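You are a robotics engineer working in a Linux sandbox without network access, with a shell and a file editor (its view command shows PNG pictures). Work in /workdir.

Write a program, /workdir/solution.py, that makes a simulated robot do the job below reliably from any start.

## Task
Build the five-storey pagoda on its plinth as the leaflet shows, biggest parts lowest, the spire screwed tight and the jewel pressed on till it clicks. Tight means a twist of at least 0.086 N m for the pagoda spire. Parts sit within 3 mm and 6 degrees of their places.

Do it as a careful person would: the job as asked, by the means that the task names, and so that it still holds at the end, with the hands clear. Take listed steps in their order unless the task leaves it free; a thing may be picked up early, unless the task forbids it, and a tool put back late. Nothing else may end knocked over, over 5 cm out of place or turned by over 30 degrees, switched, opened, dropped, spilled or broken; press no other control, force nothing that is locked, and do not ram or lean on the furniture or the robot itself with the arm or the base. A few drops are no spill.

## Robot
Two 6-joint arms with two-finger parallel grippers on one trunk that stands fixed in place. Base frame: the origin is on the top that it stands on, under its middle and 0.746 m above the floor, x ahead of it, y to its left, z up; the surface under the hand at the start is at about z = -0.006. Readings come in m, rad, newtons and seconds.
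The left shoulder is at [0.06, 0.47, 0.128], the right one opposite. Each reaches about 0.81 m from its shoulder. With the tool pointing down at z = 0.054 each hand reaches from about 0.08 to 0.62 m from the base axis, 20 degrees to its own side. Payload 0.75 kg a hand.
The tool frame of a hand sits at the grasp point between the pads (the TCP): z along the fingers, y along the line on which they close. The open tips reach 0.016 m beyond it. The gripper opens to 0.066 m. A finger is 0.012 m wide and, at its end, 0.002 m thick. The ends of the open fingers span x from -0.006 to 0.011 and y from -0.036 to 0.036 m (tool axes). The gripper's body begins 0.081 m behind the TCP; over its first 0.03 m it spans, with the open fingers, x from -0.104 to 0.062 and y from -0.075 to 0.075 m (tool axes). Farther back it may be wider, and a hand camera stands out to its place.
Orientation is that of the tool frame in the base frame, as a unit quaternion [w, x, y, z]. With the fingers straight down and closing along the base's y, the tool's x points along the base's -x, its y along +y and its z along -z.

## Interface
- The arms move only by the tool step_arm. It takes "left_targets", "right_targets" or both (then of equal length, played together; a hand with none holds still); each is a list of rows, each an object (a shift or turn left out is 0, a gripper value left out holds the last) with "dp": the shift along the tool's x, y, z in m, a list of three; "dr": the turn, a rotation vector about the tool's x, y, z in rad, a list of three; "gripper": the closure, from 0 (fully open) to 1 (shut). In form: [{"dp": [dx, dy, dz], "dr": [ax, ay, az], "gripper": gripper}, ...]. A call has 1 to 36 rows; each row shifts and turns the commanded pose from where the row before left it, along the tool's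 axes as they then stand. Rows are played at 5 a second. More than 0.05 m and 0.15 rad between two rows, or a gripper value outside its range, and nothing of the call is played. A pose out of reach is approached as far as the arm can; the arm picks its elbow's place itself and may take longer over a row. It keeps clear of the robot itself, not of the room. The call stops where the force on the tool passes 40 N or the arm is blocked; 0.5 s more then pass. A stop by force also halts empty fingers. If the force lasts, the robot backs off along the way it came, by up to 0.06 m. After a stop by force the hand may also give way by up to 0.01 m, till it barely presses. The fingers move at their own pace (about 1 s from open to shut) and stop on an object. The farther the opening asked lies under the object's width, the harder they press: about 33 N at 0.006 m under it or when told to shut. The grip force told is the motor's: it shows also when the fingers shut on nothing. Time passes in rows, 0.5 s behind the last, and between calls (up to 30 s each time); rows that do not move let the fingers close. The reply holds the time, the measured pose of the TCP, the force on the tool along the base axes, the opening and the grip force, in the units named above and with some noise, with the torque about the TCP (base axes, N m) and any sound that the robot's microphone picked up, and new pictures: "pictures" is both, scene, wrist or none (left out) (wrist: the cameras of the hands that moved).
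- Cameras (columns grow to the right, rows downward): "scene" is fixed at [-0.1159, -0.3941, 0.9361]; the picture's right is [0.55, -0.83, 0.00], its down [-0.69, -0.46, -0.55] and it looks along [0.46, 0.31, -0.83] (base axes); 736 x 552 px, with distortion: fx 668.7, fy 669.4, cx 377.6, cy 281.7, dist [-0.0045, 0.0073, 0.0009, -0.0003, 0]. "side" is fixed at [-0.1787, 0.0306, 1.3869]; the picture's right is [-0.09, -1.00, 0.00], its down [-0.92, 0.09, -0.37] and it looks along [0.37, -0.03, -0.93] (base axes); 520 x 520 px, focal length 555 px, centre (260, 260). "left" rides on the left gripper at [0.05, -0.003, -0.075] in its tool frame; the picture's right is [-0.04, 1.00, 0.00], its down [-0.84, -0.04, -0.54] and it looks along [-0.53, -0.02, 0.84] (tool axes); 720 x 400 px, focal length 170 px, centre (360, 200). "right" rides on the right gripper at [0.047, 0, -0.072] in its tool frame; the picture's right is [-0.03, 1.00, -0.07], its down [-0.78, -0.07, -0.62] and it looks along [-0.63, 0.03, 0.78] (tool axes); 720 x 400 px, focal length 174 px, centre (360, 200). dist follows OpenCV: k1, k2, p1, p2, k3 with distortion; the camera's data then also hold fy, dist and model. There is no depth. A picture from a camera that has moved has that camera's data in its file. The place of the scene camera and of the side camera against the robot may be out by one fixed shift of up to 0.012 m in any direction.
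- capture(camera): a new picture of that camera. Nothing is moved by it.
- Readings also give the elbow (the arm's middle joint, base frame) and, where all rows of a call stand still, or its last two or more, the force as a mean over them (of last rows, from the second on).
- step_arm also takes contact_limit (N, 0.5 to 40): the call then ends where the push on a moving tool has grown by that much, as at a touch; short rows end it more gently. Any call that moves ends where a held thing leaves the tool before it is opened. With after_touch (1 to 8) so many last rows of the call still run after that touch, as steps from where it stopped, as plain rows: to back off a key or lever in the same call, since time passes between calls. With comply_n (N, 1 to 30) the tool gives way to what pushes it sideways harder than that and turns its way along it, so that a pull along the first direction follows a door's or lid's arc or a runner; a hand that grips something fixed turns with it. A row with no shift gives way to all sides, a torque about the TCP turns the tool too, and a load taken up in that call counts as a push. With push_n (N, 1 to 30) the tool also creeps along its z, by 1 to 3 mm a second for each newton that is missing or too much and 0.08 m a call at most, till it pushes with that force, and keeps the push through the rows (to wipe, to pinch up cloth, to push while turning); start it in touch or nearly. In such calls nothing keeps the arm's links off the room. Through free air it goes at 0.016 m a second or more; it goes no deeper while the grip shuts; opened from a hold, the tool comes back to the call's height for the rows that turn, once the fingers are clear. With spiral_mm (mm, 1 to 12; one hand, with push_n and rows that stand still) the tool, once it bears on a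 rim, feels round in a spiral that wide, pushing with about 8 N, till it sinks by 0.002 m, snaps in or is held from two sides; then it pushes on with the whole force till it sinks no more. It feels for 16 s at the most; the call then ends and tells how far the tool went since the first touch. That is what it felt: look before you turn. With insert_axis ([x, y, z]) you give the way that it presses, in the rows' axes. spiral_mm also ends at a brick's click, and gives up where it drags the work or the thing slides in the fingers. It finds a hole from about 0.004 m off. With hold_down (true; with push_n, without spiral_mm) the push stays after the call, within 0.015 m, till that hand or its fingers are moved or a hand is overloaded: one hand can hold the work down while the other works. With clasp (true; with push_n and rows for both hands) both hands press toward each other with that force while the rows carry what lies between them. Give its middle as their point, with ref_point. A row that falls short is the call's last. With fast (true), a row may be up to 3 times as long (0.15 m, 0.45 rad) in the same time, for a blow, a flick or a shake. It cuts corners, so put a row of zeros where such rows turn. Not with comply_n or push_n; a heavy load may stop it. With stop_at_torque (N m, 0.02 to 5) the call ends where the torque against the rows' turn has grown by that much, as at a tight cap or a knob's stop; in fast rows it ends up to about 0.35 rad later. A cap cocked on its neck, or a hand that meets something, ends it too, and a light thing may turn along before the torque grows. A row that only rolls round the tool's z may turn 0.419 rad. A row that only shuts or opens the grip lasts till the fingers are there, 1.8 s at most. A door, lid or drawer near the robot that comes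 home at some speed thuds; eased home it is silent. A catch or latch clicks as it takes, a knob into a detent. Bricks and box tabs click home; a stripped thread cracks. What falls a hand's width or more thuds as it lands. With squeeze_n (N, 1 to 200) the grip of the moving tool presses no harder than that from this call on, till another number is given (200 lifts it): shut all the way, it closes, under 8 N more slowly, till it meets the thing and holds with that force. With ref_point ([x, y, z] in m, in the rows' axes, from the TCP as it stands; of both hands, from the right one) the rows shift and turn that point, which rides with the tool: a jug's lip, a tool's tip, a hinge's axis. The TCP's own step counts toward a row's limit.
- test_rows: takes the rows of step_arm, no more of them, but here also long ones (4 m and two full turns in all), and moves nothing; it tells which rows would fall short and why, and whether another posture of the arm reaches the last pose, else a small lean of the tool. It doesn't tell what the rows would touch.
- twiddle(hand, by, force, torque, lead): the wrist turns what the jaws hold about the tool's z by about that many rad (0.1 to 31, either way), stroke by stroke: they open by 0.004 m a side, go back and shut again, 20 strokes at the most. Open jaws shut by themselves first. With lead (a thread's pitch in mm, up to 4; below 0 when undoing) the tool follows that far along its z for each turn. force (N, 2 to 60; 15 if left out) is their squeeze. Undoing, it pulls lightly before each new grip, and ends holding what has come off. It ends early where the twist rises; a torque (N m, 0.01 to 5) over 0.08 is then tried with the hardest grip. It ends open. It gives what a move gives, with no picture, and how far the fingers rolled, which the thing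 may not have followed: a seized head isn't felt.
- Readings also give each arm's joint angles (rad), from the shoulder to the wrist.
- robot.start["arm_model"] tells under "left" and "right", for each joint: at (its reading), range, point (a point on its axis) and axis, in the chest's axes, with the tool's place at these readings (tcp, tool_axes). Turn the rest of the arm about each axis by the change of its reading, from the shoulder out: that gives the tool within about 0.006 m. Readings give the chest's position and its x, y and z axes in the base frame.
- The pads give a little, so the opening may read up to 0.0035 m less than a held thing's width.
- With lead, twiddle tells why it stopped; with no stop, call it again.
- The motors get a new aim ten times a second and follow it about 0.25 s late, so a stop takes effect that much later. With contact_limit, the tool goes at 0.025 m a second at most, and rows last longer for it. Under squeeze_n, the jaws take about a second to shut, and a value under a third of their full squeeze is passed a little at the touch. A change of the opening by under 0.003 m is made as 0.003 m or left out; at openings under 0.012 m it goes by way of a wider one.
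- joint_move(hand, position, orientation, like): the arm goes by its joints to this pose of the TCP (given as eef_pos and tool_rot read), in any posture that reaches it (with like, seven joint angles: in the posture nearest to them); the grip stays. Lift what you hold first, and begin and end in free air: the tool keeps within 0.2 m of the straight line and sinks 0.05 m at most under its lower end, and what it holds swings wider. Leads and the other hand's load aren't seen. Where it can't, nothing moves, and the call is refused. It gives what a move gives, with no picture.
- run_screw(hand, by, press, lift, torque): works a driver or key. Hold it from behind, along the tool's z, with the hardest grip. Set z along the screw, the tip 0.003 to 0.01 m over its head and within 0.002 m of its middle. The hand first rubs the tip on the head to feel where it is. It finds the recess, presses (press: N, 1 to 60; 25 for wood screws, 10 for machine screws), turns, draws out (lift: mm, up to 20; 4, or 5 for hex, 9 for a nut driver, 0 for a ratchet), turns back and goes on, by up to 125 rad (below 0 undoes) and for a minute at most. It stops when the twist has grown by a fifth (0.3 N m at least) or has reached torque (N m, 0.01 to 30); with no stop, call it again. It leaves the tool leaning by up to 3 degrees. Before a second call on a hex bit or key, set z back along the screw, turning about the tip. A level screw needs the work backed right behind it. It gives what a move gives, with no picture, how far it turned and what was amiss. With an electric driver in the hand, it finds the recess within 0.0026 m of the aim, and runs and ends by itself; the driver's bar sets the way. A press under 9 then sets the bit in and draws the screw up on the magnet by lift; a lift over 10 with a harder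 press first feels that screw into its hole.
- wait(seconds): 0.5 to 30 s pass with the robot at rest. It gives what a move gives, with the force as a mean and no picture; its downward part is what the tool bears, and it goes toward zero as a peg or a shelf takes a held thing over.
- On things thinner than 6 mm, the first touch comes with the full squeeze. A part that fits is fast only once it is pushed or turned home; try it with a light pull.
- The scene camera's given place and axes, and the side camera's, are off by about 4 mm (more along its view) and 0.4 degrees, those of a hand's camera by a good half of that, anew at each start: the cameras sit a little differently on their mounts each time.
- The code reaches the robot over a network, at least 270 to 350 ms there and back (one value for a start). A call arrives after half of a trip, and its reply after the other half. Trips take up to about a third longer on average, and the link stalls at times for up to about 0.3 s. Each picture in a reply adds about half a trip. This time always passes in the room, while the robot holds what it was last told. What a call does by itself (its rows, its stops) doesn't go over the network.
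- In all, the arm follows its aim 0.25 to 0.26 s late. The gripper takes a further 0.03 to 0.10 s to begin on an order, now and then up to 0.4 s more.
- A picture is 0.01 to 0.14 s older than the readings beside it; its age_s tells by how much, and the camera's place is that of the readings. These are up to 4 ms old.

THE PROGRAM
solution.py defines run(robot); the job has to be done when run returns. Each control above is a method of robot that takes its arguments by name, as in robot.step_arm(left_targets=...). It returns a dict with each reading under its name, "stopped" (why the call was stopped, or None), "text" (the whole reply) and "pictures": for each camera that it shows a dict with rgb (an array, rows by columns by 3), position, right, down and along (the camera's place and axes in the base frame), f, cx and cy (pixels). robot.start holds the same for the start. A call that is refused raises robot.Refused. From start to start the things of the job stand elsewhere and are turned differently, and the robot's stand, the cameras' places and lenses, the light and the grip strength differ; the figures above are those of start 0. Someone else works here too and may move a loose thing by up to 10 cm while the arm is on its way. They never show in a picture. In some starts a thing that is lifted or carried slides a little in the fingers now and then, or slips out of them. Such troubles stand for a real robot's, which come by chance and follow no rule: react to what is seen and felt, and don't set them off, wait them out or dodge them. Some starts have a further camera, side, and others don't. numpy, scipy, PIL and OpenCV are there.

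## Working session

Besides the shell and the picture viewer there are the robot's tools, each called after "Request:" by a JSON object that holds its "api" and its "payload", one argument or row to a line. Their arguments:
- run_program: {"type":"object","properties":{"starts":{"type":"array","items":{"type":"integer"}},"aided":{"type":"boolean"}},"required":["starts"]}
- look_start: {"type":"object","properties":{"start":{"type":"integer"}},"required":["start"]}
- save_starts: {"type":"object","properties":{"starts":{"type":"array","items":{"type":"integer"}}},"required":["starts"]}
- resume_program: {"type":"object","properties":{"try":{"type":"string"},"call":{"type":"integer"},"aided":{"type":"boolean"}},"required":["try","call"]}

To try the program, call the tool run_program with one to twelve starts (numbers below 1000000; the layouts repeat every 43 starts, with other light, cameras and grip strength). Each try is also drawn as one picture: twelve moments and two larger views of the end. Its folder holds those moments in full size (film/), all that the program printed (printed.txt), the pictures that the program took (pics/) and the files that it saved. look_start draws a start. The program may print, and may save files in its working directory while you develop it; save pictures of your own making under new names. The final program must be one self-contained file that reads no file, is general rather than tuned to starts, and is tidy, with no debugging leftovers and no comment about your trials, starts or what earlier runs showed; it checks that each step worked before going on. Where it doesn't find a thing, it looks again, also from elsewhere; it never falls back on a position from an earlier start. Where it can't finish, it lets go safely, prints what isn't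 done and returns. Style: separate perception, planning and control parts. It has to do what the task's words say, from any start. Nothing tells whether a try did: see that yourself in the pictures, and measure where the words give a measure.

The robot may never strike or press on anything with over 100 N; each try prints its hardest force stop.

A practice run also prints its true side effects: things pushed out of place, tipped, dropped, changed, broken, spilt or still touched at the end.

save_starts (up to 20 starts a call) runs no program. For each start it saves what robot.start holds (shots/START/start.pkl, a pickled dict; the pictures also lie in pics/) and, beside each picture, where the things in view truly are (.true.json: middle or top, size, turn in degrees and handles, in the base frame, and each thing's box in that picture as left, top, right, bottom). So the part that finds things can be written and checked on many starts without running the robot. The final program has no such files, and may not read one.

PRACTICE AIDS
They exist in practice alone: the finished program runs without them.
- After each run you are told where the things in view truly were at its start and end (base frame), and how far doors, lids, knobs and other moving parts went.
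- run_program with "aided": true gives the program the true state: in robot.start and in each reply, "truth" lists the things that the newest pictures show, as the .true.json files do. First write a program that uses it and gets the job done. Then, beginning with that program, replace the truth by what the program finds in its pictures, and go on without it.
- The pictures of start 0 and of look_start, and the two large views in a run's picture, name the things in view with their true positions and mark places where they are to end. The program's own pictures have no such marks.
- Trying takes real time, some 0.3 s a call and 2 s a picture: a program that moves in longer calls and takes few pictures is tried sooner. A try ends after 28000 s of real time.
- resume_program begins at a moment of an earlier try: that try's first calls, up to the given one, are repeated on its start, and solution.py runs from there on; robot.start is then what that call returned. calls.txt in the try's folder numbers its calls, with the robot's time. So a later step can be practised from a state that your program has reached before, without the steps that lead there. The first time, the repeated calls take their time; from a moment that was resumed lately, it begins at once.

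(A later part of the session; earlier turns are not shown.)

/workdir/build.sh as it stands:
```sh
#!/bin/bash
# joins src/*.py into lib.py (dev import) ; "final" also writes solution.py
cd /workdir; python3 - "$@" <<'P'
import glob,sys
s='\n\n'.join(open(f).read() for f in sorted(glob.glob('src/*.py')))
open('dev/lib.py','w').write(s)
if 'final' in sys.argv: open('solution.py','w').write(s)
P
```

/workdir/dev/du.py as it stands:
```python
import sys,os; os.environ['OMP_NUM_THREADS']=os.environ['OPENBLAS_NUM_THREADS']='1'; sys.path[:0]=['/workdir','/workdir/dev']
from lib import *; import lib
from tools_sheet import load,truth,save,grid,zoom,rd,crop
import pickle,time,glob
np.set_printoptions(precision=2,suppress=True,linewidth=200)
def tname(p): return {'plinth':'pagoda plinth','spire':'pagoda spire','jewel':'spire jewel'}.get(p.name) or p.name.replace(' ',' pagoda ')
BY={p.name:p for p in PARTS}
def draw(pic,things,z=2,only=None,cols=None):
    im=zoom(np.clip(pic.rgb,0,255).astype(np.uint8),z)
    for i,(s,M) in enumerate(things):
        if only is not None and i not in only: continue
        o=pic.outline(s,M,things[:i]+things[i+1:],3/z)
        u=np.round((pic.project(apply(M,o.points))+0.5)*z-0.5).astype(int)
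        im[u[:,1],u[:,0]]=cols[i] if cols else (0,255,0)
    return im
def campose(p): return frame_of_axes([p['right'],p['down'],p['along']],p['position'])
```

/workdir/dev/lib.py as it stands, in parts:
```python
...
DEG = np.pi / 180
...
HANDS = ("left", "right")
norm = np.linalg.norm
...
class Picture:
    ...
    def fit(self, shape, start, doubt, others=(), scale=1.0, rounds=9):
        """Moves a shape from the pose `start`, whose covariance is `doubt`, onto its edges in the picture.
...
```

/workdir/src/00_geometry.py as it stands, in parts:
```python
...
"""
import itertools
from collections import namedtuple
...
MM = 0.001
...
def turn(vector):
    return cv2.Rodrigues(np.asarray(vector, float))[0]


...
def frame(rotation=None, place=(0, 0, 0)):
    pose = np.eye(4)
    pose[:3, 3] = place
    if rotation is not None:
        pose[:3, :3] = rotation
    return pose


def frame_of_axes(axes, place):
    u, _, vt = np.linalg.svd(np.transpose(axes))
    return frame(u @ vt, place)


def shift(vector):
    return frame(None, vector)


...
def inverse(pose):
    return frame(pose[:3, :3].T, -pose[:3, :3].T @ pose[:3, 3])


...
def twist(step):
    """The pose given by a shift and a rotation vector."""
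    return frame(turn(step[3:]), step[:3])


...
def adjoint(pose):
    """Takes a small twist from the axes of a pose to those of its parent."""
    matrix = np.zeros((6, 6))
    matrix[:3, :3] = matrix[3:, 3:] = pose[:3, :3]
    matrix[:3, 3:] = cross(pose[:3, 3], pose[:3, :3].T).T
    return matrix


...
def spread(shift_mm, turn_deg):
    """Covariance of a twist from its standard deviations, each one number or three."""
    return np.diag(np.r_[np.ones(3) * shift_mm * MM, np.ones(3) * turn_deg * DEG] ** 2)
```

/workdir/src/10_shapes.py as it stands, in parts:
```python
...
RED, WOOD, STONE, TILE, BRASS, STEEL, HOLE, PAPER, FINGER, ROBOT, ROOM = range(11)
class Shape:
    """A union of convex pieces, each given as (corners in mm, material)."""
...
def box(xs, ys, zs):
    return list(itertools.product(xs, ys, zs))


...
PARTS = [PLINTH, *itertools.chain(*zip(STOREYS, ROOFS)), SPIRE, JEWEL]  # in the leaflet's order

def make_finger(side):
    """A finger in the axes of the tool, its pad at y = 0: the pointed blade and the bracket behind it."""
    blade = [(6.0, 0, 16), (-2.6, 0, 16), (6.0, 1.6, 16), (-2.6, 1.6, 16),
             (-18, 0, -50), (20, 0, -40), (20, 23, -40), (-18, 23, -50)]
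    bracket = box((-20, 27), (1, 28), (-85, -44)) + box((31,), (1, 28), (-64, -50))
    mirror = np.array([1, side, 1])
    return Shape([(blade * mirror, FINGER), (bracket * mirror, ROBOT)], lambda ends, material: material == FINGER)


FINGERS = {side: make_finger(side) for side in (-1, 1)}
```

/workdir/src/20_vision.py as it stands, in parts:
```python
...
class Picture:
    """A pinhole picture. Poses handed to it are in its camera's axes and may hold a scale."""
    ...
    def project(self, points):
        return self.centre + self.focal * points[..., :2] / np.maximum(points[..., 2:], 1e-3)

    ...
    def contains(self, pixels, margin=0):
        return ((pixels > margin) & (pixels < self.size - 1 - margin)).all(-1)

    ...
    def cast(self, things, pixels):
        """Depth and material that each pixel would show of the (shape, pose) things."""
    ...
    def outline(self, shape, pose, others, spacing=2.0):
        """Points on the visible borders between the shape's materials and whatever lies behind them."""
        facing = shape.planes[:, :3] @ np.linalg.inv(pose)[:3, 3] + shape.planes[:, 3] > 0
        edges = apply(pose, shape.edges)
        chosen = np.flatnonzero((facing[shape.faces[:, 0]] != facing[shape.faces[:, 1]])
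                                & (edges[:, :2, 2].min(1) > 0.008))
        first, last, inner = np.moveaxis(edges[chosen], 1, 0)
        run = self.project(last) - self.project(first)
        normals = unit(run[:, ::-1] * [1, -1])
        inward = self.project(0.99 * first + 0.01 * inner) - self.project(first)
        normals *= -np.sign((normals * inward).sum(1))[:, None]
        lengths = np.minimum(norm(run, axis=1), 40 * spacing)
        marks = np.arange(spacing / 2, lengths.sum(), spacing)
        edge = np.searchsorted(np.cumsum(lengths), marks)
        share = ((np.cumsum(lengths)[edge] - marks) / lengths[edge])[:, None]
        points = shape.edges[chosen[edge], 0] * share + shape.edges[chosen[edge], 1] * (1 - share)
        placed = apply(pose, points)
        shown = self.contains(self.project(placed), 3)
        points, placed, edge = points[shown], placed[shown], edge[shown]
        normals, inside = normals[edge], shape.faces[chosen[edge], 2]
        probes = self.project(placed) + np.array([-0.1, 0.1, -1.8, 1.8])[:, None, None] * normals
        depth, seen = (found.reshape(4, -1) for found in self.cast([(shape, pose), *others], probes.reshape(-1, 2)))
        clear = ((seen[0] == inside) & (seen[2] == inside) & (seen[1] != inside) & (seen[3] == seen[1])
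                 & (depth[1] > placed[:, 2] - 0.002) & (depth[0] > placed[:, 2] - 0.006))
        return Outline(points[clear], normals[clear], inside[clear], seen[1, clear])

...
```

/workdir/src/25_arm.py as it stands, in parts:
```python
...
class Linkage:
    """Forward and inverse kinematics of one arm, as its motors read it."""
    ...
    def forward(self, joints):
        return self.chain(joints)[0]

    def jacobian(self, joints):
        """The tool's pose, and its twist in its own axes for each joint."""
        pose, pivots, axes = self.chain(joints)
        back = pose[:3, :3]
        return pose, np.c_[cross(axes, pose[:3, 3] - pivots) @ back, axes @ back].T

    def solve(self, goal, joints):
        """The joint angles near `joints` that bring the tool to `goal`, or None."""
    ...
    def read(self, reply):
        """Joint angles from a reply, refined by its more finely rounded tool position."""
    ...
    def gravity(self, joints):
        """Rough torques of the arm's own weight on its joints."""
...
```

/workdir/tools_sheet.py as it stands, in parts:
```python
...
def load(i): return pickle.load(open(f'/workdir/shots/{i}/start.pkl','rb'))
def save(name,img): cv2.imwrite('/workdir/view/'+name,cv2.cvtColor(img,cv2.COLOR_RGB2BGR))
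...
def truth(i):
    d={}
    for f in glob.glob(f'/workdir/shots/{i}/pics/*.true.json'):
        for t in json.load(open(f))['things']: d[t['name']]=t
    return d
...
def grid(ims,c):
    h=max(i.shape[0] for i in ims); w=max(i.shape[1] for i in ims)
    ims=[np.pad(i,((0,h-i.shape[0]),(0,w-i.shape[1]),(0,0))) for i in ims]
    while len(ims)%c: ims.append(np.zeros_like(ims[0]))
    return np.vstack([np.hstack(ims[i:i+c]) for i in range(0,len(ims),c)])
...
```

```bash
cd /workdir && cat solution.py && cat tools_sheet.py && cat dev/kin0.py && cat dev/fing.py && python3 -c "
import pickle
L=pickle.load(open('runs/007_start1/log.pkl','rb'))
print(len(L)); r=L[0][1]
for t in r['truth']: print(t)
"
```

```text
import sys; sys.path.insert(0,'/workdir/dev')
from ex import *
def run(robot):
    e=Ex(robot); rng=np.random.default_rng(1)
    try:
        e.go('left',[0.33,0.4,0.25],tool(0,0)); e.go('right',[0.33,-0.4,0.25],tool(0,0))
        e.cap('side')
        pl=np.array(e.T['pagoda plinth']['centre'])
        for h,b,sg in (('right','storey board',-1),('left','roof board',1)):
            c=np.array(e.T[b]['centre']); sh=np.array([0.06,0.47*sg,0])
            for k in range(14):
                p=(c if k<7 else pl)+np.r_[rng.uniform(-0.06,0.03),rng.uniform(-0.05,0.05),0]; p[2]=rng.uniform(0.12,0.2) if k<9 else rng.uniform(0.15,0.3)
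                d=p-sh; r=np.hypot(*d[:2]); az=np.degrees(np.arctan2(d[1],d[0]))
                if k<9:
                    p[:2]=sh[:2]+d[:2]/r*np.clip(r,0.28,0.48); R=tool(az+rng.uniform(-80,80),rng.uniform(-10,10))
                else:
                    p[:2]=sh[:2]+d[:2]/r*np.clip(r-0.06,0.4,0.5); R=tool(az+rng.uniform(-40,40),rng.uniform(20,40))
                e.go(h,p,R,pic='wrist',g=rng.choice([0,0.4,0.7,0.9]),tag='')
                if 'reach' in e.r['text']: print(h,k,'reach'); e.cmd[h]=pose(e.r,h)
            if h=='right':
                for n in ('pagoda spire','spire jewel'):
                    if n not in e.T: continue
                    c=np.array(e.T[n]['centre']); d=c-sh; az=np.degrees(np.arctan2(d[1],d[0]))
                    e.go(h,[*c[:2],0.15],tool(az,0),g=0,tag='')
                    for y,t,z in ((-60,0,0.08),(0,0,0.08),(60,0,0.08),(0,20,0.08),(0,0,0.08),(0,0,c[2]+0.04)):
                        e.go(h,[*c[:2],z],tool(az+y,t),pic='wrist',tag='')
                        if 'reach' in e.r['text']: print(h,n,'reach'); e.cmd[h]=pose(e.r,h)
                    e.go(h,[*c[:2],0.15],tool(az,0),tag='')
            e.go(h,[0.33,0.4*sg,0.25],tool(0,0),g=0)
    finally: e.save()
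import pickle,sys,numpy as np,cv2,json
def load(i): return pickle.load(open(f'/workdir/shots/{i}/start.pkl','rb'))
def save(name,img): cv2.imwrite('/workdir/view/'+name,cv2.cvtColor(img,cv2.COLOR_RGB2BGR))
import glob
def truth(i):
    d={}
    for f in glob.glob(f'/workdir/shots/{i}/pics/*.true.json'):
        for t in json.load(open(f))['things']: d[t['name']]=t
    return d
def rd(f): return cv2.cvtColor(cv2.imread(f),cv2.COLOR_BGR2RGB)
def grid(ims,c):
    h=max(i.shape[0] for i in ims); w=max(i.shape[1] for i in ims)
    ims=[np.pad(i,((0,h-i.shape[0]),(0,w-i.shape[1]),(0,0))) for i in ims]
    while len(ims)%c: ims.append(np.zeros_like(ims[0]))
    return np.vstack([np.hstack(ims[i:i+c]) for i in range(0,len(ims),c)])
def zoom(im,z): return cv2.resize(im,None,fx=z,fy=z,interpolation=cv2.INTER_CUBIC)
def crop(im,x0,y0,x1,y1,z,step=10,gam=1):
    c=zoom(im[y0:y1,x0:x1],z)
    if gam!=1: c=(255*(c/255.)**gam).astype(np.uint8)
    for x in range(-(-x0//step)*step,x1,step):
        X=int((x-x0+0.5)*z); cv2.putText(c,str(x),(X-12,12),0,0.35,(255,255,0),1)
        for y in range(-(-y0//step)*step,y1,step): cv2.circle(c,(X,int((y-y0+0.5)*z)),1,(0,255,0),-1)
    for y in range(-(-y0//step)*step,y1,step): cv2.putText(c,str(y),(0,int((y-y0+0.5)*z)+4),0,0.35,(255,255,0),1)
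    return c
from ba0 import *
from scipy.optimize import least_squares
JJ=[0,1,3,4,5,6]
class Kin:
    def __init__(s,m):
        s.at=np.array(m['at'])[JJ]; s.P=np.array(m['point'])[JJ]+[0,0,0.128]; s.A=np.array(m['axis'])[JJ]; s.A/=np.linalg.norm(s.A,axis=1)[:,None]
        U,_,Vt=np.linalg.svd(np.array(m['tool_axes']).T); s.M=T(U@Vt,np.array(m['tcp'])+[0,0,0.128]); s.rng=np.array(m['range'])[JJ]
    def fk(s,q):
        G=np.eye(4); P=[];A=[]
        for p,a,d in zip(s.P,s.A,q-s.at):
            P.append(ap(G,p)); A.append(G[:3,:3]@a); R=rv(a*d); G=G@T(R,p-R@p)
        return G@s.M,np.array(P),np.array(A)
def toolpose(r,h):
    q=r[h+'_tool_rot']; return T(Rot.from_quat([q[1],q[2],q[3],q[0]]).as_matrix(),r[h+'_eef_pos'])
def grav(M,P,A):
    ms=[(0.8,(P[1]+P[2])/2,2),(0.75,(P[2]+P[4])/2,3),(0.9,ap(M,np.array([-0.01,0,-0.115])),6)]
    return np.array([sum(A[j]@np.cross(c-P[j],[0,0,-9.81*m]) for m,c,n in ms if j<n) for j in range(6)])
if __name__=='__main__':
  V,O,O0,D=pickle.load(open('/workdir/dev/ba1.pkl','rb'))
  for h in ('right','left'):
    K=Kin(load(0)['arm_model'][h])
    for opts in (['off','cam'],['off','cam','base'],['off','cam','sag'],['off','cam','base','sag'],['off','cam','base','sag','sign']):
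        X=[];Y=[];ids=[]
        for v in V:
            if v.h!=h or np.median(np.abs(v.res))>0.26: continue
            q=np.array(v.r[h+'_joint angles'])[JJ]; M,P,A=K.fk(q); Tl=toolpose(v.r,h); tcp=Tl[:3,3]; R=Tl[:3,:3]
            if opts==['off','cam'] and v.i%9==0: print('fk err',(M[:3,3]-tcp)*1000,np.degrees(logR(M[:3,:3]@R.T)),'cam in tool',(inv(Tl)@v.read)[:3,3]*1000,np.degrees(logR((inv(Tl)@v.read)[:3,:3])))
            E=v.pose@inv(v.read); y=np.r_[ap(E,tcp)-tcp,logR(E[:3,:3])]
            J=np.vstack([np.cross(A,tcp-P).T,A.T]); g=grav(M,P,A)
            B=dict(off=J*0.05,cam=np.kron(np.diag([0.002,0.005]),R),base=np.eye(6)[:,:3]*0.02,sag=J*g*np.array([.01,.01,.01,.03,.03,.03]),sign=J*np.tanh(g/0.05)*0.005)
            W=np.array([1/.0005]*3+[1/.002]*3); X.append(np.hstack([B[o] for o in opts])*W[:,None]); Y.append(y*W); ids.append(v.i)
        X=np.vstack(X);Y=np.hstack(Y); x=np.linalg.solve(X.T@X+np.eye(X.shape[1]),X.T@Y); r=(Y-X@x).reshape(-1,6)/W*np.array([1000]*3+[57.3]*3)
        print(h,opts,r.std(0),x)
    if h=='right': print(np.c_[ids,r])
from du import *
from scipy.optimize import least_squares
import scipy.sparse as sp
keys=dict(xn=6,xf=-2.6,zn=16,zf=16,th=1.6,xfar=-18,xk=20,yo=23,y0=0.,yb=0.)
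def blade(x):
    d=dict(zip(keys,x)); y0=d['y0']; yb=d['yb']
    return np.array([(d['xn'],y0,d['zn']),(d['xf'],y0,d['zf']),(d['xn'],d['th'],d['zn']),(d['xf'],d['th'],d['zf']),(d['xfar'],yb,-50),(d['xk'],y0+(yb-y0)*56/66,-40),(d['xk'],d['yo'],-40),(d['xfar'],d['yo']-3,-50)])
V=[]
for i in range(46):
    s=load(i)
    for h in HANDS:
        L=Linkage(s,h); V.append([(i,h),Picture(s['pictures'][h]),inverse(L.forward(L.read(s)))@campose(s['pictures'][h]),s[h+'_finger_gap']])
for i in (1,8,10):
    Lg=pickle.load(open(f'runs/007_start{i}/log.pkl','rb'))
    for t,r in Lg[1:]:
        for h in HANDS:
            if h in r['pictures'] and r[h+'_finger_gap']<0.06: V.append([(i,h),Picture(r['pictures'][h]),[v for v in V if v[0]==(i,h)][0][2],r[h+'_finger_gap']])
ids=sorted({v[0] for v in V}); E={k:np.zeros(6) for k in ids}; x=np.array(list(keys.values()),float); x0=x.copy()
for it,reach in enumerate([10,10,8,6,4,3,2,2,2]):
    br=np.array(box((-20, 27), (1, 28), (-85, -44)) + box((31,), (1, 28), (-64, -50)))
    F={sd:Shape([(blade(x)*[1,sd,1],FINGER),(br*[1,sd,1],ROBOT)],lambda e,m:m==FINGER) for sd in (-1,1)}
    dB=np.stack([(blade(x+np.eye(len(x))[k])-blade(x))*MM for k in range(len(x))],-1)
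    n=len(x)+6*len(ids); H=np.zeros((n,n)); g=np.zeros(n); res=[]; ims=[]
    for k,pic,mount,gap in V:
        Ci=inverse(mount@twist(E[k])); th=[(F[sd],Ci@shift(Y*sd*gap/2)) for sd in (-1,1)]
        for j,sd in enumerate((-1,1)):
            o=pic.outline(*th[j],[th[1-j]]); o=Outline(*[a[(o.outside==ROOM)&(o.points[:,2]>-0.03)] for a in o]); M=th[j][1]
            if len(o.points)<3: continue
            Q=apply(M,o.points); off,w=pic.find_edges(pic.project(Q),o,reach); res+=list(off[w>.3]); w=w/(1+(off/(reach/4))**2)
            a=np.c_[o.normals,-(o.normals*Q[:,:2]).sum(1)/Q[:,2]]*pic.focal/Q[:,2:]
            B=blade(x)*MM; P=o.points*[1,sd,1]; pr=np.array(list(itertools.combinations(range(8),2))); A=B[pr[:,0]]; D=B[pr[:,1]]-A
            t=np.clip(((P[:,None]-A)*D).sum(2)/(D*D).sum(1),0,1); e=norm(A+t[...,None]*D-P[:,None],axis=2).argmin(1); t=t[np.arange(len(e)),e][:,None,None]
            dP=dB[pr[e,0]]*(1-t)+dB[pr[e,1]]*t
            J=np.c_[np.einsum('nc,nck->nk',(a@M[:3,:3])*[1,sd,1],dP),-a,-cross(Q,a)]; ix=np.r_[:len(x),len(x)+6*ids.index(k)+np.arange(6)]
            H[np.ix_(ix,ix)]+=J.T@(J*w[:,None]); g[ix]+=J.T@(w*off)
        if it==8: ims.append(draw(pic,th)[250:720,300:1140])
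    W=1/np.array([.0025]*3+[.005]*3)**2
    for j,k in enumerate(ids): ix=len(x)+6*j+np.arange(6); H[ix,ix]+=W; g[ix]-=W*E[k]
    ix=np.arange(len(x)); H[ix,ix]+=1
    d=np.linalg.solve(H,g); x+=d[ix]
    for j,k in enumerate(ids): E[k]+=d[len(x)+6*j:][:6]
    print(it,len(res),np.median(np.abs(res)),x)
e=np.array(list(E.values())); print(e.mean(0)*1000,e.std(0)*1000); print(dict(zip(keys,x.round(2))))
for h in HANDS: m=[v for v in V if v[0]==(0,h)][0][2]; print(h,m[:3,:3]@E[(0,h)][:3]*1000,m[:3,:3]@E[(0,h)][3:]*1000)
m=np.array([untwist(v[2]) for v in V[:92]]); print(m.mean(0)*1000,m.std(0)*1000)
save('sheet.png',grid([ims[i] for i in (0,5,94,99)],2))
50
{'name': 'pagoda plinth', 'centre': [0.317, 0.02, 0.012], 'size': [0.121, 0.121, 0.029], 'yaw': 87.0, 'tilt': 0, 'foot_top_z': [-0.002, 0.026]}
{'name': 'biggest pagoda storey', 'centre': [0.223, -0.207, 0.032], 'size': [0.054, 0.054, 0.055], 'yaw': -62.0, 'tilt': 0, 'foot_top_z': [0.005, 0.06]}
{'name': 'biggest pagoda roof', 'centre': [0.399, 0.385, 0.015], 'size': [0.119, 0.119, 0.019], 'yaw': -51.0, 'tilt': 0, 'foot_top_z': [0.006, 0.024]}
{'name': 'big pagoda storey', 'centre': [0.453, -0.253, 0.029], 'size': [0.048, 0.048, 0.048], 'yaw': 26.0, 'tilt': 0, 'foot_top_z': [0.005, 0.053]}
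{'name': 'big pagoda roof', 'centre': [0.276, 0.2, 0.015], 'size': [0.11, 0.11, 0.019], 'yaw': 92.0, 'tilt': 0, 'foot_top_z': [0.006, 0.024]}
{'name': 'medium pagoda storey', 'centre': [0.258, -0.126, 0.029], 'size': [0.043, 0.043, 0.048], 'yaw': -87.0, 'tilt': 0, 'foot_top_z': [0.005, 0.053]}
{'name': 'medium pagoda roof', 'centre': [0.411, 0.199, 0.015], 'size': [0.101, 0.101, 0.019], 'yaw': 166.0, 'tilt': 0, 'foot_top_z': [0.006, 0.024]}
{'name': 'small pagoda storey', 'centre': [0.341, -0.294, 0.029], 'size': [0.037, 0.037, 0.048], 'yaw': 42.0, 'tilt': 0, 'foot_top_z': [0.005, 0.053]}
{'name': 'small pagoda roof', 'centre': [0.183, 0.353, 0.013], 'size': [0.091, 0.091, 0.019], 'yaw': 30.0, 'tilt': 5, 'foot_top_z': [-0.002, 0.028]}
{'name': 'smallest pagoda storey', 'centre': [0.288, -0.316, 0.03], 'size': [0.032, 0.032, 0.05], 'yaw': 75.0, 'tilt': 0, 'foot_top_z': [0.005, 0.055]}
{'name': 'smallest pagoda roof', 'centre': [0.391, -0.147, 0.014], 'size': [0.082, 0.082, 0.019], 'yaw': 20.0, 'tilt': 0, 'foot_top_z': [0.005, 0.024]}
{'name': 'pagoda spire', 'centre': [0.355, -0.365, 0.006], 'size': [0.021, 0.021, 0.069], 'yaw': -77.0, 'tilt': 94, 'foot_top_z': [-0.01, 0.021]}
{'name': 'spire jewel', 'centre': [0.219, -0.37, 0.004], 'size': [0.013, 0.013, 0.018], 'yaw': 94.0, 'tilt': 90, 'foot_top_z': [-0.004, 0.012]}
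{'name': 'storey board', 'centre': [0.334, -0.208, 0.005], 'size': [0.27, 0.252, 0.015], 'yaw': -91.0, 'tilt': 0, 'foot_top_z': [-0.002, 0.012]}
{'name': 'roof board', 'centre': [0.341, 0.283, 0.002], 'size': [0.288, 0.276, 0.008], 'yaw': -91.0, 'tilt': 0, 'foot_top_z': [-0.002, 0.006]}
{'name': 'pagoda leaflet', 'centre': [0.599, 0.014, 0.13], 'size': [0.42, 0.193, 0.265], 'yaw': -90.0, 'tilt': 0, 'foot_top_z': [-0.002, 0.263]}
```

View /workdir/start0/pics/000_scene.png

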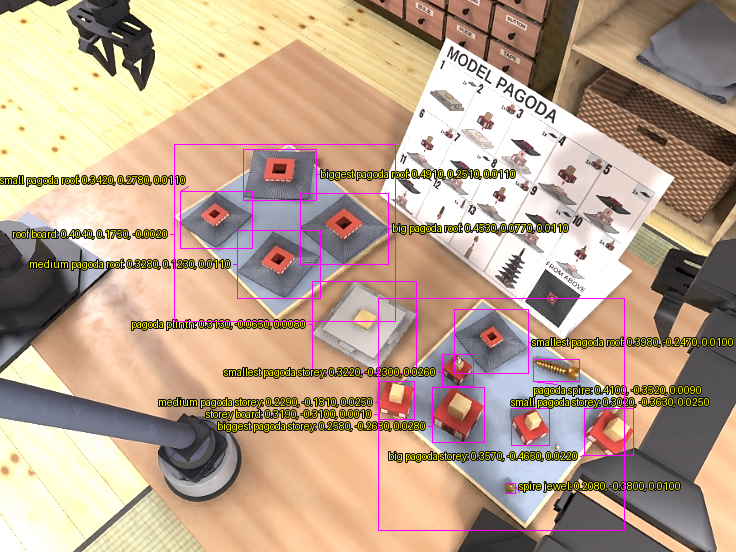

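```bash
cd /workdir && python3 - <<'P'
s=open('src/10_shapes.py').read()
a=s.index('    blade = [(6.0'); b=s.index('    mirror = np')
s=s[:a]+'''    blade = (box((-0.95, 8.86), (0, 1.66), (16.5,)) + box((-25,), (6.7, 23.9), (-50,))
             + box((20.1,), (5.7, 26.9), (-40,)))
    bracket = box((-25, 27), (2, 42), (-85, -44)) + box((31,), (2, 42), (-64, -50))
'''+s[b:]
open('src/10_shapes.py','w').write(s)
P
./build.sh; cat > dev/t1.py <<'P'
from du import *
Lg=pickle.load(open('runs/007_start1/log.pkl','rb')); s=Lg[0][1]; ims=[]; seen=set()
for t,r in Lg[1:]:
    h='right'
    if h in r['pictures'] and round(r[h+'_finger_gap'],2) not in seen:
        gap=r[h+'_finger_gap']; seen.add(round(gap,2)); L=Linkage(s,h); pic=Picture(r['pictures'][h]); Ci=inverse(campose(r['pictures'][h]))@L.forward(L.read(r))
        th=[(FINGERS[sd],Ci@shift(Y*sd*gap/2)) for sd in (-1,1)]
        px=np.mgrid[:400,:720][::-1].reshape(2,-1).T; m=pic.cast(th,px)[1].reshape(400,720)
        im=(255*(pic.rgb/255)**.6).astype(np.uint8); e=cv2.morphologyEx(m.astype(np.uint8),cv2.MORPH_GRADIENT,np.ones((2,2)))>0; im[e]=(0,255,0); ims.append(im)
save('sheet.png',grid(ims,2))
P
python3 dev/t1.py
```

```text
(no output)
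```

View /workdir/view/sheet.png

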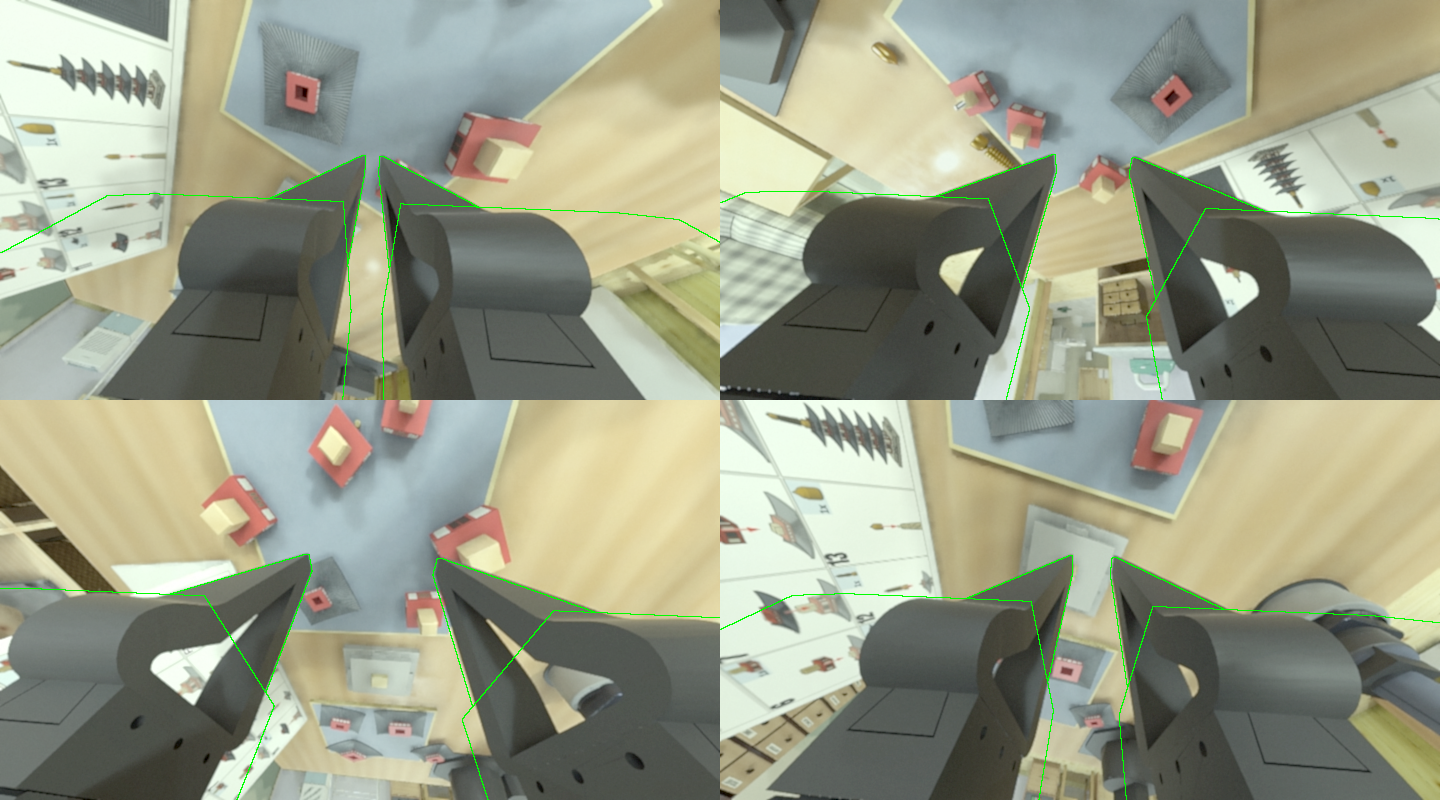

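```bash
cd /workdir && sed -i 's/bracket = box((-25, 27), (2, 42), (-85, -44)) + box((31,), (2, 42), (-64, -50))/bracket = box((-25, 23), (6, 40), (-85, -43)) + box((27,), (6, 40), (-62, -49))/' src/10_shapes.py && cat > src/30_estimate.py <<'P'
# ======================================================================================================
# Perception: one filter over the kit's scale, the arms' reading errors and the parts' poses
# ======================================================================================================

class Filter:
    """An extended Kalman filter over named vectors and poses. A pose's error is a twist in its own axes."""

    def __init__(self, sizes):
        ends = np.cumsum(list(sizes.values()))
        self.slots = {key: slice(end - size, end) for (key, size), end in zip(sizes.items(), ends)}
        self.values, self.cov = {}, np.zeros((ends[-1], ends[-1]))

    def select(self, key):
        return np.eye(len(self.cov))[self.slots[key]]

    def put(self, key, value, own, slopes=None):
        """Sets a quantity. Its error follows the others' by `slopes` and has the covariance `own` on top."""
        slot = self.slots[key]
        slopes = 0 * self.select(key) if slopes is None else slopes
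        shared = slopes @ self.cov
        self.cov[slot], self.cov[:, slot] = shared, shared.T
        self.cov[slot, slot] = shared @ slopes.T + own
        self.values[key] = value

    def doubt(self, slopes):
        return slopes @ self.cov @ slopes.T

    def update(self, slopes, information, pull):
        gain = self.cov @ slopes.T @ np.linalg.inv(np.eye(len(pull)) + information @ self.doubt(slopes))
        step = gain @ pull
        self.cov = self.cov - gain @ information @ slopes @ self.cov
        self.cov = (self.cov + self.cov.T) / 2
        for key, value in self.values.items():
            change = step[self.slots[key]]
            self.values[key] = value @ twist(change) if value.ndim == 2 else value + change


class Estimate:
    """Where the hands, their cameras and the parts truly are."""

    ERRORS = {"offset": [0.012, 0.012, 0.02, 0.04, 0.04, 0.04],  # of the joints, rad
              "sag": [0.003, 0.003, 0.003, 0.015, 0.015, 0.015],  # of the joints, rad per N m
              "base": [0.003, 0.003, 0.003]}

    def __init__(self, start):
        sizes = {"scale": 1, **{part: 6 for part in PARTS}}
        for hand in HANDS:
            sizes.update({(hand, name): len(sd) for name, sd in self.ERRORS.items()})
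            sizes.update({(hand, "mount"): 6, (hand, "play"): 6})
        self.filter = Filter(sizes)
        self.values = self.filter.values
        self.links = {hand: Linkage(start, hand) for hand in HANDS}
        self.joints, self.gaps, self.holders, self.tower = {}, {}, {}, []
        self.filter.put("scale", np.array([1.02]), np.array([[0.03 ** 2]]))
        self.read(start)
        for hand in HANDS:
            for name, sd in self.ERRORS.items():
                self.filter.put((hand, name), np.zeros(len(sd)), np.diag(sd) ** 2)
            shot = start["pictures"][hand]
            camera = frame_of_axes([shot["right"], shot["down"], shot["along"]], shot["position"])
            mount = inverse(self.links[hand].forward(self.joints[hand])) @ camera
            self.filter.put((hand, "mount"), mount, spread([1.5, 1.5, 3], 0.25))

    def read(self, reply):
        for hand in HANDS:
            joints = self.links[hand].read(reply)
            kept = np.exp(-2 * norm(joints - self.joints[hand])) if hand in self.joints else 0
            key = hand, "play"  # what the error model misses; it fades as the posture changes
            self.filter.put(key, kept * self.values.get(key, np.zeros(6)), (1 - kept ** 2) * spread(0.5, 0.2),
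                            kept * self.filter.select(key))
            self.joints[hand], self.gaps[hand] = joints, reply[f"{hand}_finger_gap"]

    @property
    def scale(self):
        return self.values["scale"][0]

    @property
    def sized(self):
        return np.diag([self.scale] * 3 + [1])

    def known(self):
        return [part for part in PARTS if part in self.values]

    def joint_errors(self, hand, joints):
        return self.values[hand, "offset"] + self.values[hand, "sag"] * self.links[hand].gravity(joints)

    def tool_and_slopes(self, hand, joints=None):
        joints = self.joints[hand] if joints is None else joints
        link, select = self.links[hand], self.filter.select
        pose, by_joint = link.jacobian(joints + self.joint_errors(hand, joints))
        slopes = by_joint @ (select((hand, "offset")) + link.gravity(joints)[:, None] * select((hand, "sag")))
        slopes[:3] += pose[:3, :3].T @ select((hand, "base"))
        return (shift(self.values[hand, "base"]) @ pose @ twist(self.values[hand, "play"]),
                slopes + select((hand, "play")))

    def pose_and_slopes(self, key):
        """The pose in the base frame of a part or a camera mount, and how its error follows the state's."""
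        own, slopes = self.values[key], self.filter.select(key)
        hand = self.holders.get(key) if key in PARTS else key[0]
        if hand is None:
            return own, slopes
        tool, tool_slopes = self.tool_and_slopes(hand)
        return tool @ own, slopes + adjoint(inverse(own)) @ tool_slopes

    def tool(self, hand, joints=None):
        return self.tool_and_slopes(hand, joints)[0]

    def pose(self, key):
        return self.pose_and_slopes(key)[0]

    def camera(self, hand):
        return self.pose((hand, "mount"))

    def joints_for(self, hand, tool, near):
        """The readings at which the hand truly stands at `tool`, or None."""
        goal = shift(-self.values[hand, "base"]) @ tool @ inverse(twist(self.values[hand, "play"]))
        true = self.links[hand].solve(goal, near + self.values[hand, "offset"])
        return None if true is None else true - self.joint_errors(hand, true - self.values[hand, "offset"])

    def sighting(self, hand, part):
        """The pose in which a hand's camera should see a part, and how its error follows the state's."""
        camera, camera_slopes = self.pose_and_slopes((hand, "mount"))
        pose, slopes = self.pose_and_slopes(part)
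        seen = inverse(camera) @ pose
        slopes = slopes - adjoint(inverse(seen)) @ camera_slopes
        slopes[:3] += inverse(seen)[:3, 3:] / self.scale @ self.filter.select("scale")
        return seen, slopes

    def weigh(self, fit, slopes, noise):
        """Softens a fit's evidence by the noise of the shape models. Gives it with its surprise (chi squared)."""
        soften = np.linalg.inv(np.eye(6) + fit.information @ noise)
        information, pull = soften @ fit.information, soften @ fit.pull
        doubt = self.filter.doubt(slopes) + 1e-3 * noise
        tight, loose = (np.linalg.inv(information + np.linalg.inv(cov)) for cov in (doubt, doubt + spread(5, 10)))
        return information, pull, pull @ (loose - tight) @ pull

    def locate(self, part, pose, own):
        self.holders.pop(part, None)
        self.filter.put(part, pose, own)

    def loosen(self, part, own):
        self.filter.put(part, self.values[part], own, self.filter.select(part))

    def forget(self, part):
        self.holders.pop(part, None)
        self.values.pop(part, None)

    def attach(self, part, hand, in_hand, own):
        self.filter.put(part, in_hand, own)
        self.holders[part] = hand

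    def release(self, part, own):
        pose, slopes = self.pose_and_slopes(part)
        self.holders.pop(part)
        self.filter.put(part, pose, own, slopes)

    def stack(self, part, relative, own):
        """Notes that a part now sits on the tower, at the pose `relative` to the part under it."""
        pose, slopes = self.pose_and_slopes(self.tower[-1])
        self.holders.pop(part, None)
        self.filter.put(part, pose @ relative, own, adjoint(inverse(relative)) @ slopes)
        self.tower.append(part)

    def shake_tower(self):
        """Allows for the tower having slid as a whole under a touch, and for the play in each of its joints."""
        for level, base in enumerate(self.tower):
            push = sum(self.filter.select(part).T @ adjoint(inverse(self.values[part]) @ self.values[base])
                       for part in self.tower[level:])
            own = spread([0.2, 0.2, 0.02], [0.03, 0.03, 0.5]) if level else spread([1, 1, 0.02], [0.01, 0.01, 1])
            self.filter.cov += push @ own @ push.T
P
./build.sh; cat > dev/t2.py <<'P'
from du import *
# colours: fingers vs neutral things, across starts
def tpose(t,part,s):
    R=turn(Z*t['yaw']*DEG); return frame(R,np.array(t['centre'])-[0,0,part.height*s/2])
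out=[]
for i in range(46):
    s=load(i); T=truth(i); E=Estimate(s); sc=T['pagoda plinth']['size'][0]/0.120 if 'pagoda plinth' in T else 1.02
    for h in HANDS:
        pic=Picture(s['pictures'][h]); Ci=inverse(E.camera(h)); S=np.diag([sc]*3+[1])
        fing=[(FINGERS[sd],Ci@E.tool(h)@shift(Y*sd*E.gaps[h]/2)) for sd in (-1,1)]
        px=np.mgrid[:400:2,:720:2][::-1].reshape(2,-1).T; rgb=pic.rgb[::2,::2]
        m=pic.cast(fing,px)[1].reshape(200,360); f=rgb[cv2.erode((m==FINGER).astype(np.uint8),np.ones((3,3)))>0]; f=f[f.sum(1)<np.percentile(f.sum(1),70)].mean(0)
        pic=Picture(s['pictures'][h],f.mean()/f)
        th={p:Ci@tpose(T[tname(p)],p,sc) for p in PARTS[:-2] if tname(p) in T}
        good=[]; t0=time.time(); qs=[]
        for p,M in th.items():
            if not pic.contains(pic.project(M[:3,3]),10) or M[2,3]<0.05: continue
            A=adjoint(inverse(M)); ft=pic.fit(p.shape,M,A@spread(4,2)@A.T+spread(1,2),fing+[(q.shape,N@S) for q,N in th.items() if q is not p],sc)
            if ft: qs.append((p.kind[0],round(float(ft.quality),2),int(ft.count)))
            if ft and ft.quality>0.6: good.append((p.shape,ft.pose@S))
        m=pic.cast(good+fing,px)[1].reshape(200,360); cols={}
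        for k in (RED,WOOD,STONE,TILE):
            v=rgb[cv2.erode((m==k).astype(np.uint8),np.ones((3,3)))>0]
            if len(v)>8: cols[k]=np.median(v,0)
        out.append((i,h,f,cols,qs))
pickle.dump(out,open('/tmp/col.pkl','wb'))
for i,h,f,cols,qs in out[:30]: print(i,h[0],f.round(),' '.join('RWST'[k]+str(v.astype(int)) for k,v in cols.items()),' '.join(f'{a}{b}/{c}' for a,b,c in qs))
P
time python3 dev/t2.py
```

```text
0 l [33. 32. 27.] R[153  72  55] T[67 71 75] r0.99/225 r0.97/405 r0.98/562 r0.98/452
0 r [26. 25. 24.] R[98 39 38] W[125 111  80] T[55 59 69] p0.1/379 s0.79/217 r0.23/360 s0.83/171 r0.26/267 r0.39/339 s0.89/163 s0.74/124 r0.99/242
1 l [39. 37. 33.] R[144  79  72] W[173 156  98] S[160 158 150] T[87 92 97] p0.97/354 s0.78/314 r0.95/299 r0.97/435 s0.94/198 r0.91/153 s0.22/178 r0.25/395 s0.14/204 r0.93/87
1 r [32. 33. 27.] R[143  64  55] W[158 163 116] S[135 150 133] T[60 72 71] p0.78/403 s0.88/144 s0.96/186 s0.92/180 r0.99/331
2 l [30. 26. 26.] W[173 139 109] S[146 135 142] p0.93/339 r0.24/327 s0.23/195 r0.32/483 r0.32/268 s0.11/185 r0.37/351 r0.16/326
2 r [27. 24. 20.]  s0.04/236
3 l [25. 22. 20.] R[102  56  52] W[119  96  63] S[127 125 126] T[54 58 67] p0.97/492 s0.91/250 r0.92/128 s0.89/137 r0.95/461 s0.55/247 r1.0/106 s0.9/284 r0.93/379 s0.87/164 r0.98/85
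3 r [27. 26. 24.] R[121  54  48] W[170 163 122] T[49 55 63] p0.48/300 s0.94/191 s0.76/125 r0.19/459 s0.96/176 s0.52/145 r0.98/219
4 l [26. 26. 28.] R[129  56  62] T[57 65 84] r0.99/618 r0.4/590
4 r [30. 29. 29.] R[128  53  50] W[182 169 128] p0.27/322 s0.64/233 r0.08/296 s0.16/109 r0.2/320 s0.86/101 r0.16/394 s0.34/127 s0.86/136 r0.3/192
5 l [33. 33. 29.] R[161  59  31] T[72 79 86] p0.33/244 r1.0/326 r0.26/393 r0.35/375 r0.56/166
5 r [28. 27. 26.] R[115  51  33] W[152 140  97] p0.29/247 r0.25/196 s0.79/199 r0.54/328 s0.18/169
6 l [23. 22. 19.] R[135  50  40] T[53 60 66] r0.97/555 r0.23/570
6 r [25. 26. 26.] R[109  44  42] W[146 139 101] S[82 87 86] T[42 49 55] p0.91/340 s0.99/245 r0.22/426 s0.86/107 r0.16/424 s0.88/144 r0.94/294 s0.89/122 s1.0/84 r0.96/171
7 l [23. 23. 20.] R[99 59 48] W[117 111  78] S[130 133 130] T[51 56 63] p0.98/399 r0.99/549 r0.94/169 s0.79/271 r0.96/279 s0.72/243 r0.9/366 r0.99/322
7 r [26. 27. 23.] R[108  57  37] W[164 162 116] T[52 59 63] p0.37/413 s1.0/204 r0.15/460 s0.26/224 r0.16/333 s0.62/112 r0.23/263 s0.24/105 r0.07/313 s0.89/146 r0.99/212
8 l [38. 34. 27.] R[173  81  79] W[203 162  96] S[173 161 143] T[75 75 75] p0.97/384 r0.99/702 s0.82/168 r0.44/396 r0.94/209 s0.69/183 r0.36/419 s0.32/243 r0.99/229
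8 r [34. 31. 25.] R[136  50  44] W[177 153 106] T[52 55 58] p0.3/334 r0.24/542 s0.62/119 r0.12/338 s0.78/148 r0.3/294 s0.77/124 s0.86/106 r0.97/168
9 l [43. 41. 36.] R[170  89  65] W[169 145  89] S[192 192 182] T[ 92 100 111] p0.88/351 s0.74/284 r0.89/293 r0.87/567 s0.86/236 s0.56/78 r0.51/125 s0.55/88
9 r [34. 33. 26.] R[152  66  41] W[190 171 114] S[161 167 147] T[73 82 84] p0.87/310 s0.92/167 r0.29/455 s0.73/95 r0.81/500 s0.98/158 s0.82/98 r0.53/293 s0.68/77 r0.98/180
10 l [30. 30. 28.] R[160  92  74] T[70 78 85] r0.32/566 s0.03/267 r0.94/510 s0.3/320 s0.18/193 r0.22/200 s0.03/204 r0.32/269
10 r [35. 35. 29.] R[129  57  35] W[162 150  95] s0.16/190 s0.9/161 s0.15/138 s0.12/178 r0.32/269 s0.16/146 r0.09/273
11 l [42. 41. 32.] R[213  81  62] T[ 99 110 105] r0.68/630 r0.23/625
11 r [48. 45. 37.] R[178  62  35] W[222 197 118] p0.54/384 s0.94/194 r0.07/282 s0.66/100 r0.24/401 s0.92/190 r0.26/551 s0.9/103 s0.16/80 r0.5/203
12 l [29. 27. 25.] R[115  57  61] W[132 103  67] S[116 119 115] p0.89/450 s0.65/410 r0.49/339 s0.48/72 r0.48/534 s0.82/264 r0.29/181 s0.92/180 s0.4/71 r0.43/91
12 r [29. 28. 26.] R[126  45  36] W[147 133  90] S[115 117 114] T[63 71 79] p0.99/382 s1.0/237 r0.27/354 s0.88/133 r0.61/461 s0.89/154 r0.89/279 s0.88/114 s0.78/95 r0.98/101
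13 l [35. 30. 27.] R[164  66  73] W[155 119  87] S[122 111 107] T[63 64 68] p0.95/444 s0.31/320 r0.97/475 r0.94/231 r0.51/83 s0.59/136 r0.98/468 s0.08/211 r0.99/487
13 r [37. 37. 32.] R[163  67  67] T[76 85 87] p0.17/392 s0.42/258 s0.53/111 r0.97/359 s0.11/182 s0.94/135
14 l [33. 30. 25.] R[161  76  59] W[189 163  87] S[166 163 148] T[63 67 71] p1.0/483 r0.97/426 r0.92/600 r0.97/567 s0.78/231 r0.97/296 r0.92/282
14 r [27. 24. 19.] R[103  54  44] W[160 136  72] T[89 81 69] p0.3/516 s0.79/97 r0.27/260 s0.71/251 r0.61/283 s0.35/248 s0.91/167 r0.29/357 s0.32/163 r0.92/199
real	0m15.258s
user	0m14.960s
sys	0m0.288s
```

```bash
cd /workdir && cat > dev/t3.py <<'P'
from du import *
out=pickle.load(open('/tmp/col.pkl','rb'))
for k in (RED,WOOD,STONE,TILE):
    for nm,fn in (('raw',lambda c,f:np.log(c)),('rel',lambda c,f:np.log(c/f))):
        v=np.array([fn(c[k],f) for i,h,f,c,q in out if k in c]); w=np.c_[v[:,0]-v[:,1],v[:,1]-v[:,2],v[:,1]]
        print('RWST'[k],nm,len(v),np.median(w,0),w.std(0),np.percentile(w,2,0),np.percentile(w,98,0))
f=np.array([o[2] for o in out]); print(f.min(0),np.median(f,0),f.max(0))
P
python3 dev/t3.py
```

```text
R raw 85 [0.81 0.22 4.09] [0.17 0.21 0.24] [ 0.49 -0.1   3.66] [1.1  0.65 4.58]
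R rel 85 [0.79 0.1  0.75] [0.16 0.19 0.2 ] [ 0.47 -0.19  0.32] [1.01 0.53 1.11]
W raw 76 [0.1  0.41 5.01] [0.07 0.1  0.19] [-0.    0.19  4.55] [0.24 0.63 5.33]
W rel 76 [0.06 0.27 1.63] [0.04 0.08 0.18] [-0.02  0.13  1.19] [0.15 0.45 1.89]
S raw 49 [-0.02  0.05  5.  ] [0.05 0.05 0.16] [-0.11 -0.04  4.7 ] [0.09 0.14 5.26]
S rel 49 [-0.06 -0.07  1.62] [0.02 0.03 0.18] [-0.1  -0.15  1.2 ] [-0.03 -0.01  1.86]
T raw 70 [-0.09 -0.07  4.26] [0.05 0.07 0.16] [-0.17 -0.19  3.94] [0.02 0.07 4.62]
T rel 70 [-0.13 -0.21  0.9 ] [0.03 0.04 0.12] [-0.18 -0.29  0.6 ] [-0.09 -0.13  1.09]
[19.7  18.1  15.79] [30.6  28.69 25.63] [47.6  44.87 38.5 ]
```

```bash
cd /workdir && python3 - <<'P'
s=open('src/10_shapes.py').read()
a=s.index('def make_finger'); 
s=s[:a]+'''@functools.lru_cache(maxsize=8)
def make_fingers(gap):
    """Both fingers in the axes of the tool: the pointed blades and, roughly, the brackets behind them."""
    waist = box((-17.8,), (4.7, 17.2), (-30,)) + box((18.1,), (4.7, 22.45), (-30,))
    blade = box((-0.95, 8.86), (0, 1.66), (16.5,)) + waist
    root = waist + box((-25,), (6.7, 24), (-50,)) + box((21,), (6, 29), (-44,))
    bracket = box((-25, 23), (6, 40), (-85, -43)) + box((27,), (6, 40), (-62, -49))
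    return Shape([((corners + Y * gap / MM / 2) * [1, side, 1], material) for side in (-1, 1)
                  for corners, material in ((blade, FINGER), (root, ROBOT), (bracket, ROBOT))],
                 lambda ends, material: ends[:, 2].max() > 0)
'''
open('src/10_shapes.py','w').write(s)
s=open('src/00_geometry.py').read().replace('import itertools','import functools\nimport itertools'); open('src/00_geometry.py','w').write(s)
s=open('src/20_vision.py').read().replace("& (depth[1] > placed[:, 2] - 0.002)","& (seen[1] != ROBOT) & (depth[1] > placed[:, 2] - 0.002)"); open('src/20_vision.py','w').write(s)
P
./build.sh; cat >> dev/du.py <<'P'
def tpose(t,part,s):
    R=turn(Z*t['yaw']*DEG); return frame(R,np.array(t['centre'])-[0,0,part.height*s/2])
P
cat > dev/t2.py <<'P'
from du import *
sam={k:[] for k in range(12)}; ims=[]
for i in range(46):
    s=load(i); T=truth(i); E=Estimate(s); sc=T['pagoda plinth']['size'][0]/0.120 if 'pagoda plinth' in T else 1.02
    for h in HANDS:
        pic=Picture(s['pictures'][h]); Ci=inverse(E.camera(h)); S=np.diag([sc]*3+[1])
        fing=[(make_fingers(E.gaps[h]),Ci@E.tool(h))]
        px=np.mgrid[:400:2,:720:2][::-1].reshape(2,-1).T; rgb=pic.rgb[::2,::2]
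        m=pic.cast(fing,px)[1].reshape(200,360); f=rgb[cv2.erode((m==FINGER).astype(np.uint8),np.ones((3,3)))>0]; f=f[f.sum(1)<np.percentile(f.sum(1),60)].mean(0)
        pic=Picture(s['pictures'][h],np.array([30.4,28.7,26.8])/f); rgb=pic.rgb[::2,::2]
        if h=='right': ims.append(cv2.resize(np.clip(pic.rgb[:230],0,255).astype(np.uint8),(400,128),interpolation=cv2.INTER_AREA))
        th={p:Ci@tpose(T[tname(p)],p,sc) for p in PARTS[:-2] if tname(p) in T}
        good=[]
        for p,M in th.items():
            if not pic.contains(pic.project(M[:3,3]),10) or M[2,3]<0.05: continue
            A=adjoint(inverse(M)); ft=pic.fit(p.shape,M,A@spread(4,2)@A.T+spread(1,2),fing+[(q.shape,N@S) for q,N in th.items() if q is not p],sc)
            if ft and ft.quality>0.75: good.append((p.shape,ft.pose@S))
        m=pic.cast(good+fing,px)[1].reshape(200,360)
        for k in (RED,WOOD,STONE,TILE,FINGER,ROOM):
            mk=cv2.erode((m==k).astype(np.uint8),np.ones((3,3)))>0
            if k==ROOM: mk&=cv2.dilate((m<=TILE).astype(np.uint8),np.ones((21,21)))>0
            v=rgb[mk]
            if len(v)>8: sam[k].append(v[np.random.randint(len(v),size=400 if k==ROOM else 60)])
C={ROOM:(120,120,120),RED:(255,0,0),WOOD:(255,200,0),STONE:(255,255,255),TILE:(0,160,255),FINGER:(255,0,255)}
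A=np.zeros((500,800,3),np.uint8); B=A.copy()
for x in np.arange(-.4,1.3,.2): 
    for I in (A,B): X_=int((x+.6)*420); I[:,X_]=50; cv2.putText(I,'%.1f'%x,(X_,12),0,.4,(255,255,0))
    Y_=int((x+.5)*280); A[Y_]=50; cv2.putText(A,'%.1f'%x,(0,Y_),0,.4,(255,255,0))
for y in np.arange(3.2,5.7,.2): Y_=int((y-3)*180); B[Y_]=50; cv2.putText(B,'%.1f'%y,(0,Y_),0,.4,(255,255,0))
for k,c in C.items():
    r,g,b=np.log(np.vstack(sam[k])+8).T; x=np.clip((g-b+.6)*420,0,799).astype(int)
    A[np.clip((r-g+.5)*280,0,499).astype(int),x]=c; B[np.clip((g-3)*180,0,499).astype(int),x]=c
    print(k,np.percentile(np.c_[r-g,g-b,g],[3,50,97],0).T.ravel())
save('sheet.png',np.hstack([A,B])); save('sheet2.png',grid(ims[:44],4))
P
time python3 dev/t2.py
```

```text
10 [-0.14  0.05  0.27 -0.2   0.03  0.49  4.33  4.86  5.26]
0 [ 0.18  0.78  1.02 -0.11  0.14  0.51  3.64  4.19  4.84]
1 [0.04 0.11 0.23 0.16 0.31 0.52 4.45 5.08 5.38]
2 [-0.04 -0.    0.03 -0.09  0.    0.05  4.55  5.04  5.32]
3 [-0.12 -0.07 -0.02 -0.21 -0.13 -0.06  4.    4.37  4.65]
8 [-0.05  0.05  0.16 -0.07  0.05  0.25  3.22  3.73  4.7 ]
real	0m21.023s
user	0m19.367s
sys	0m1.635s
```

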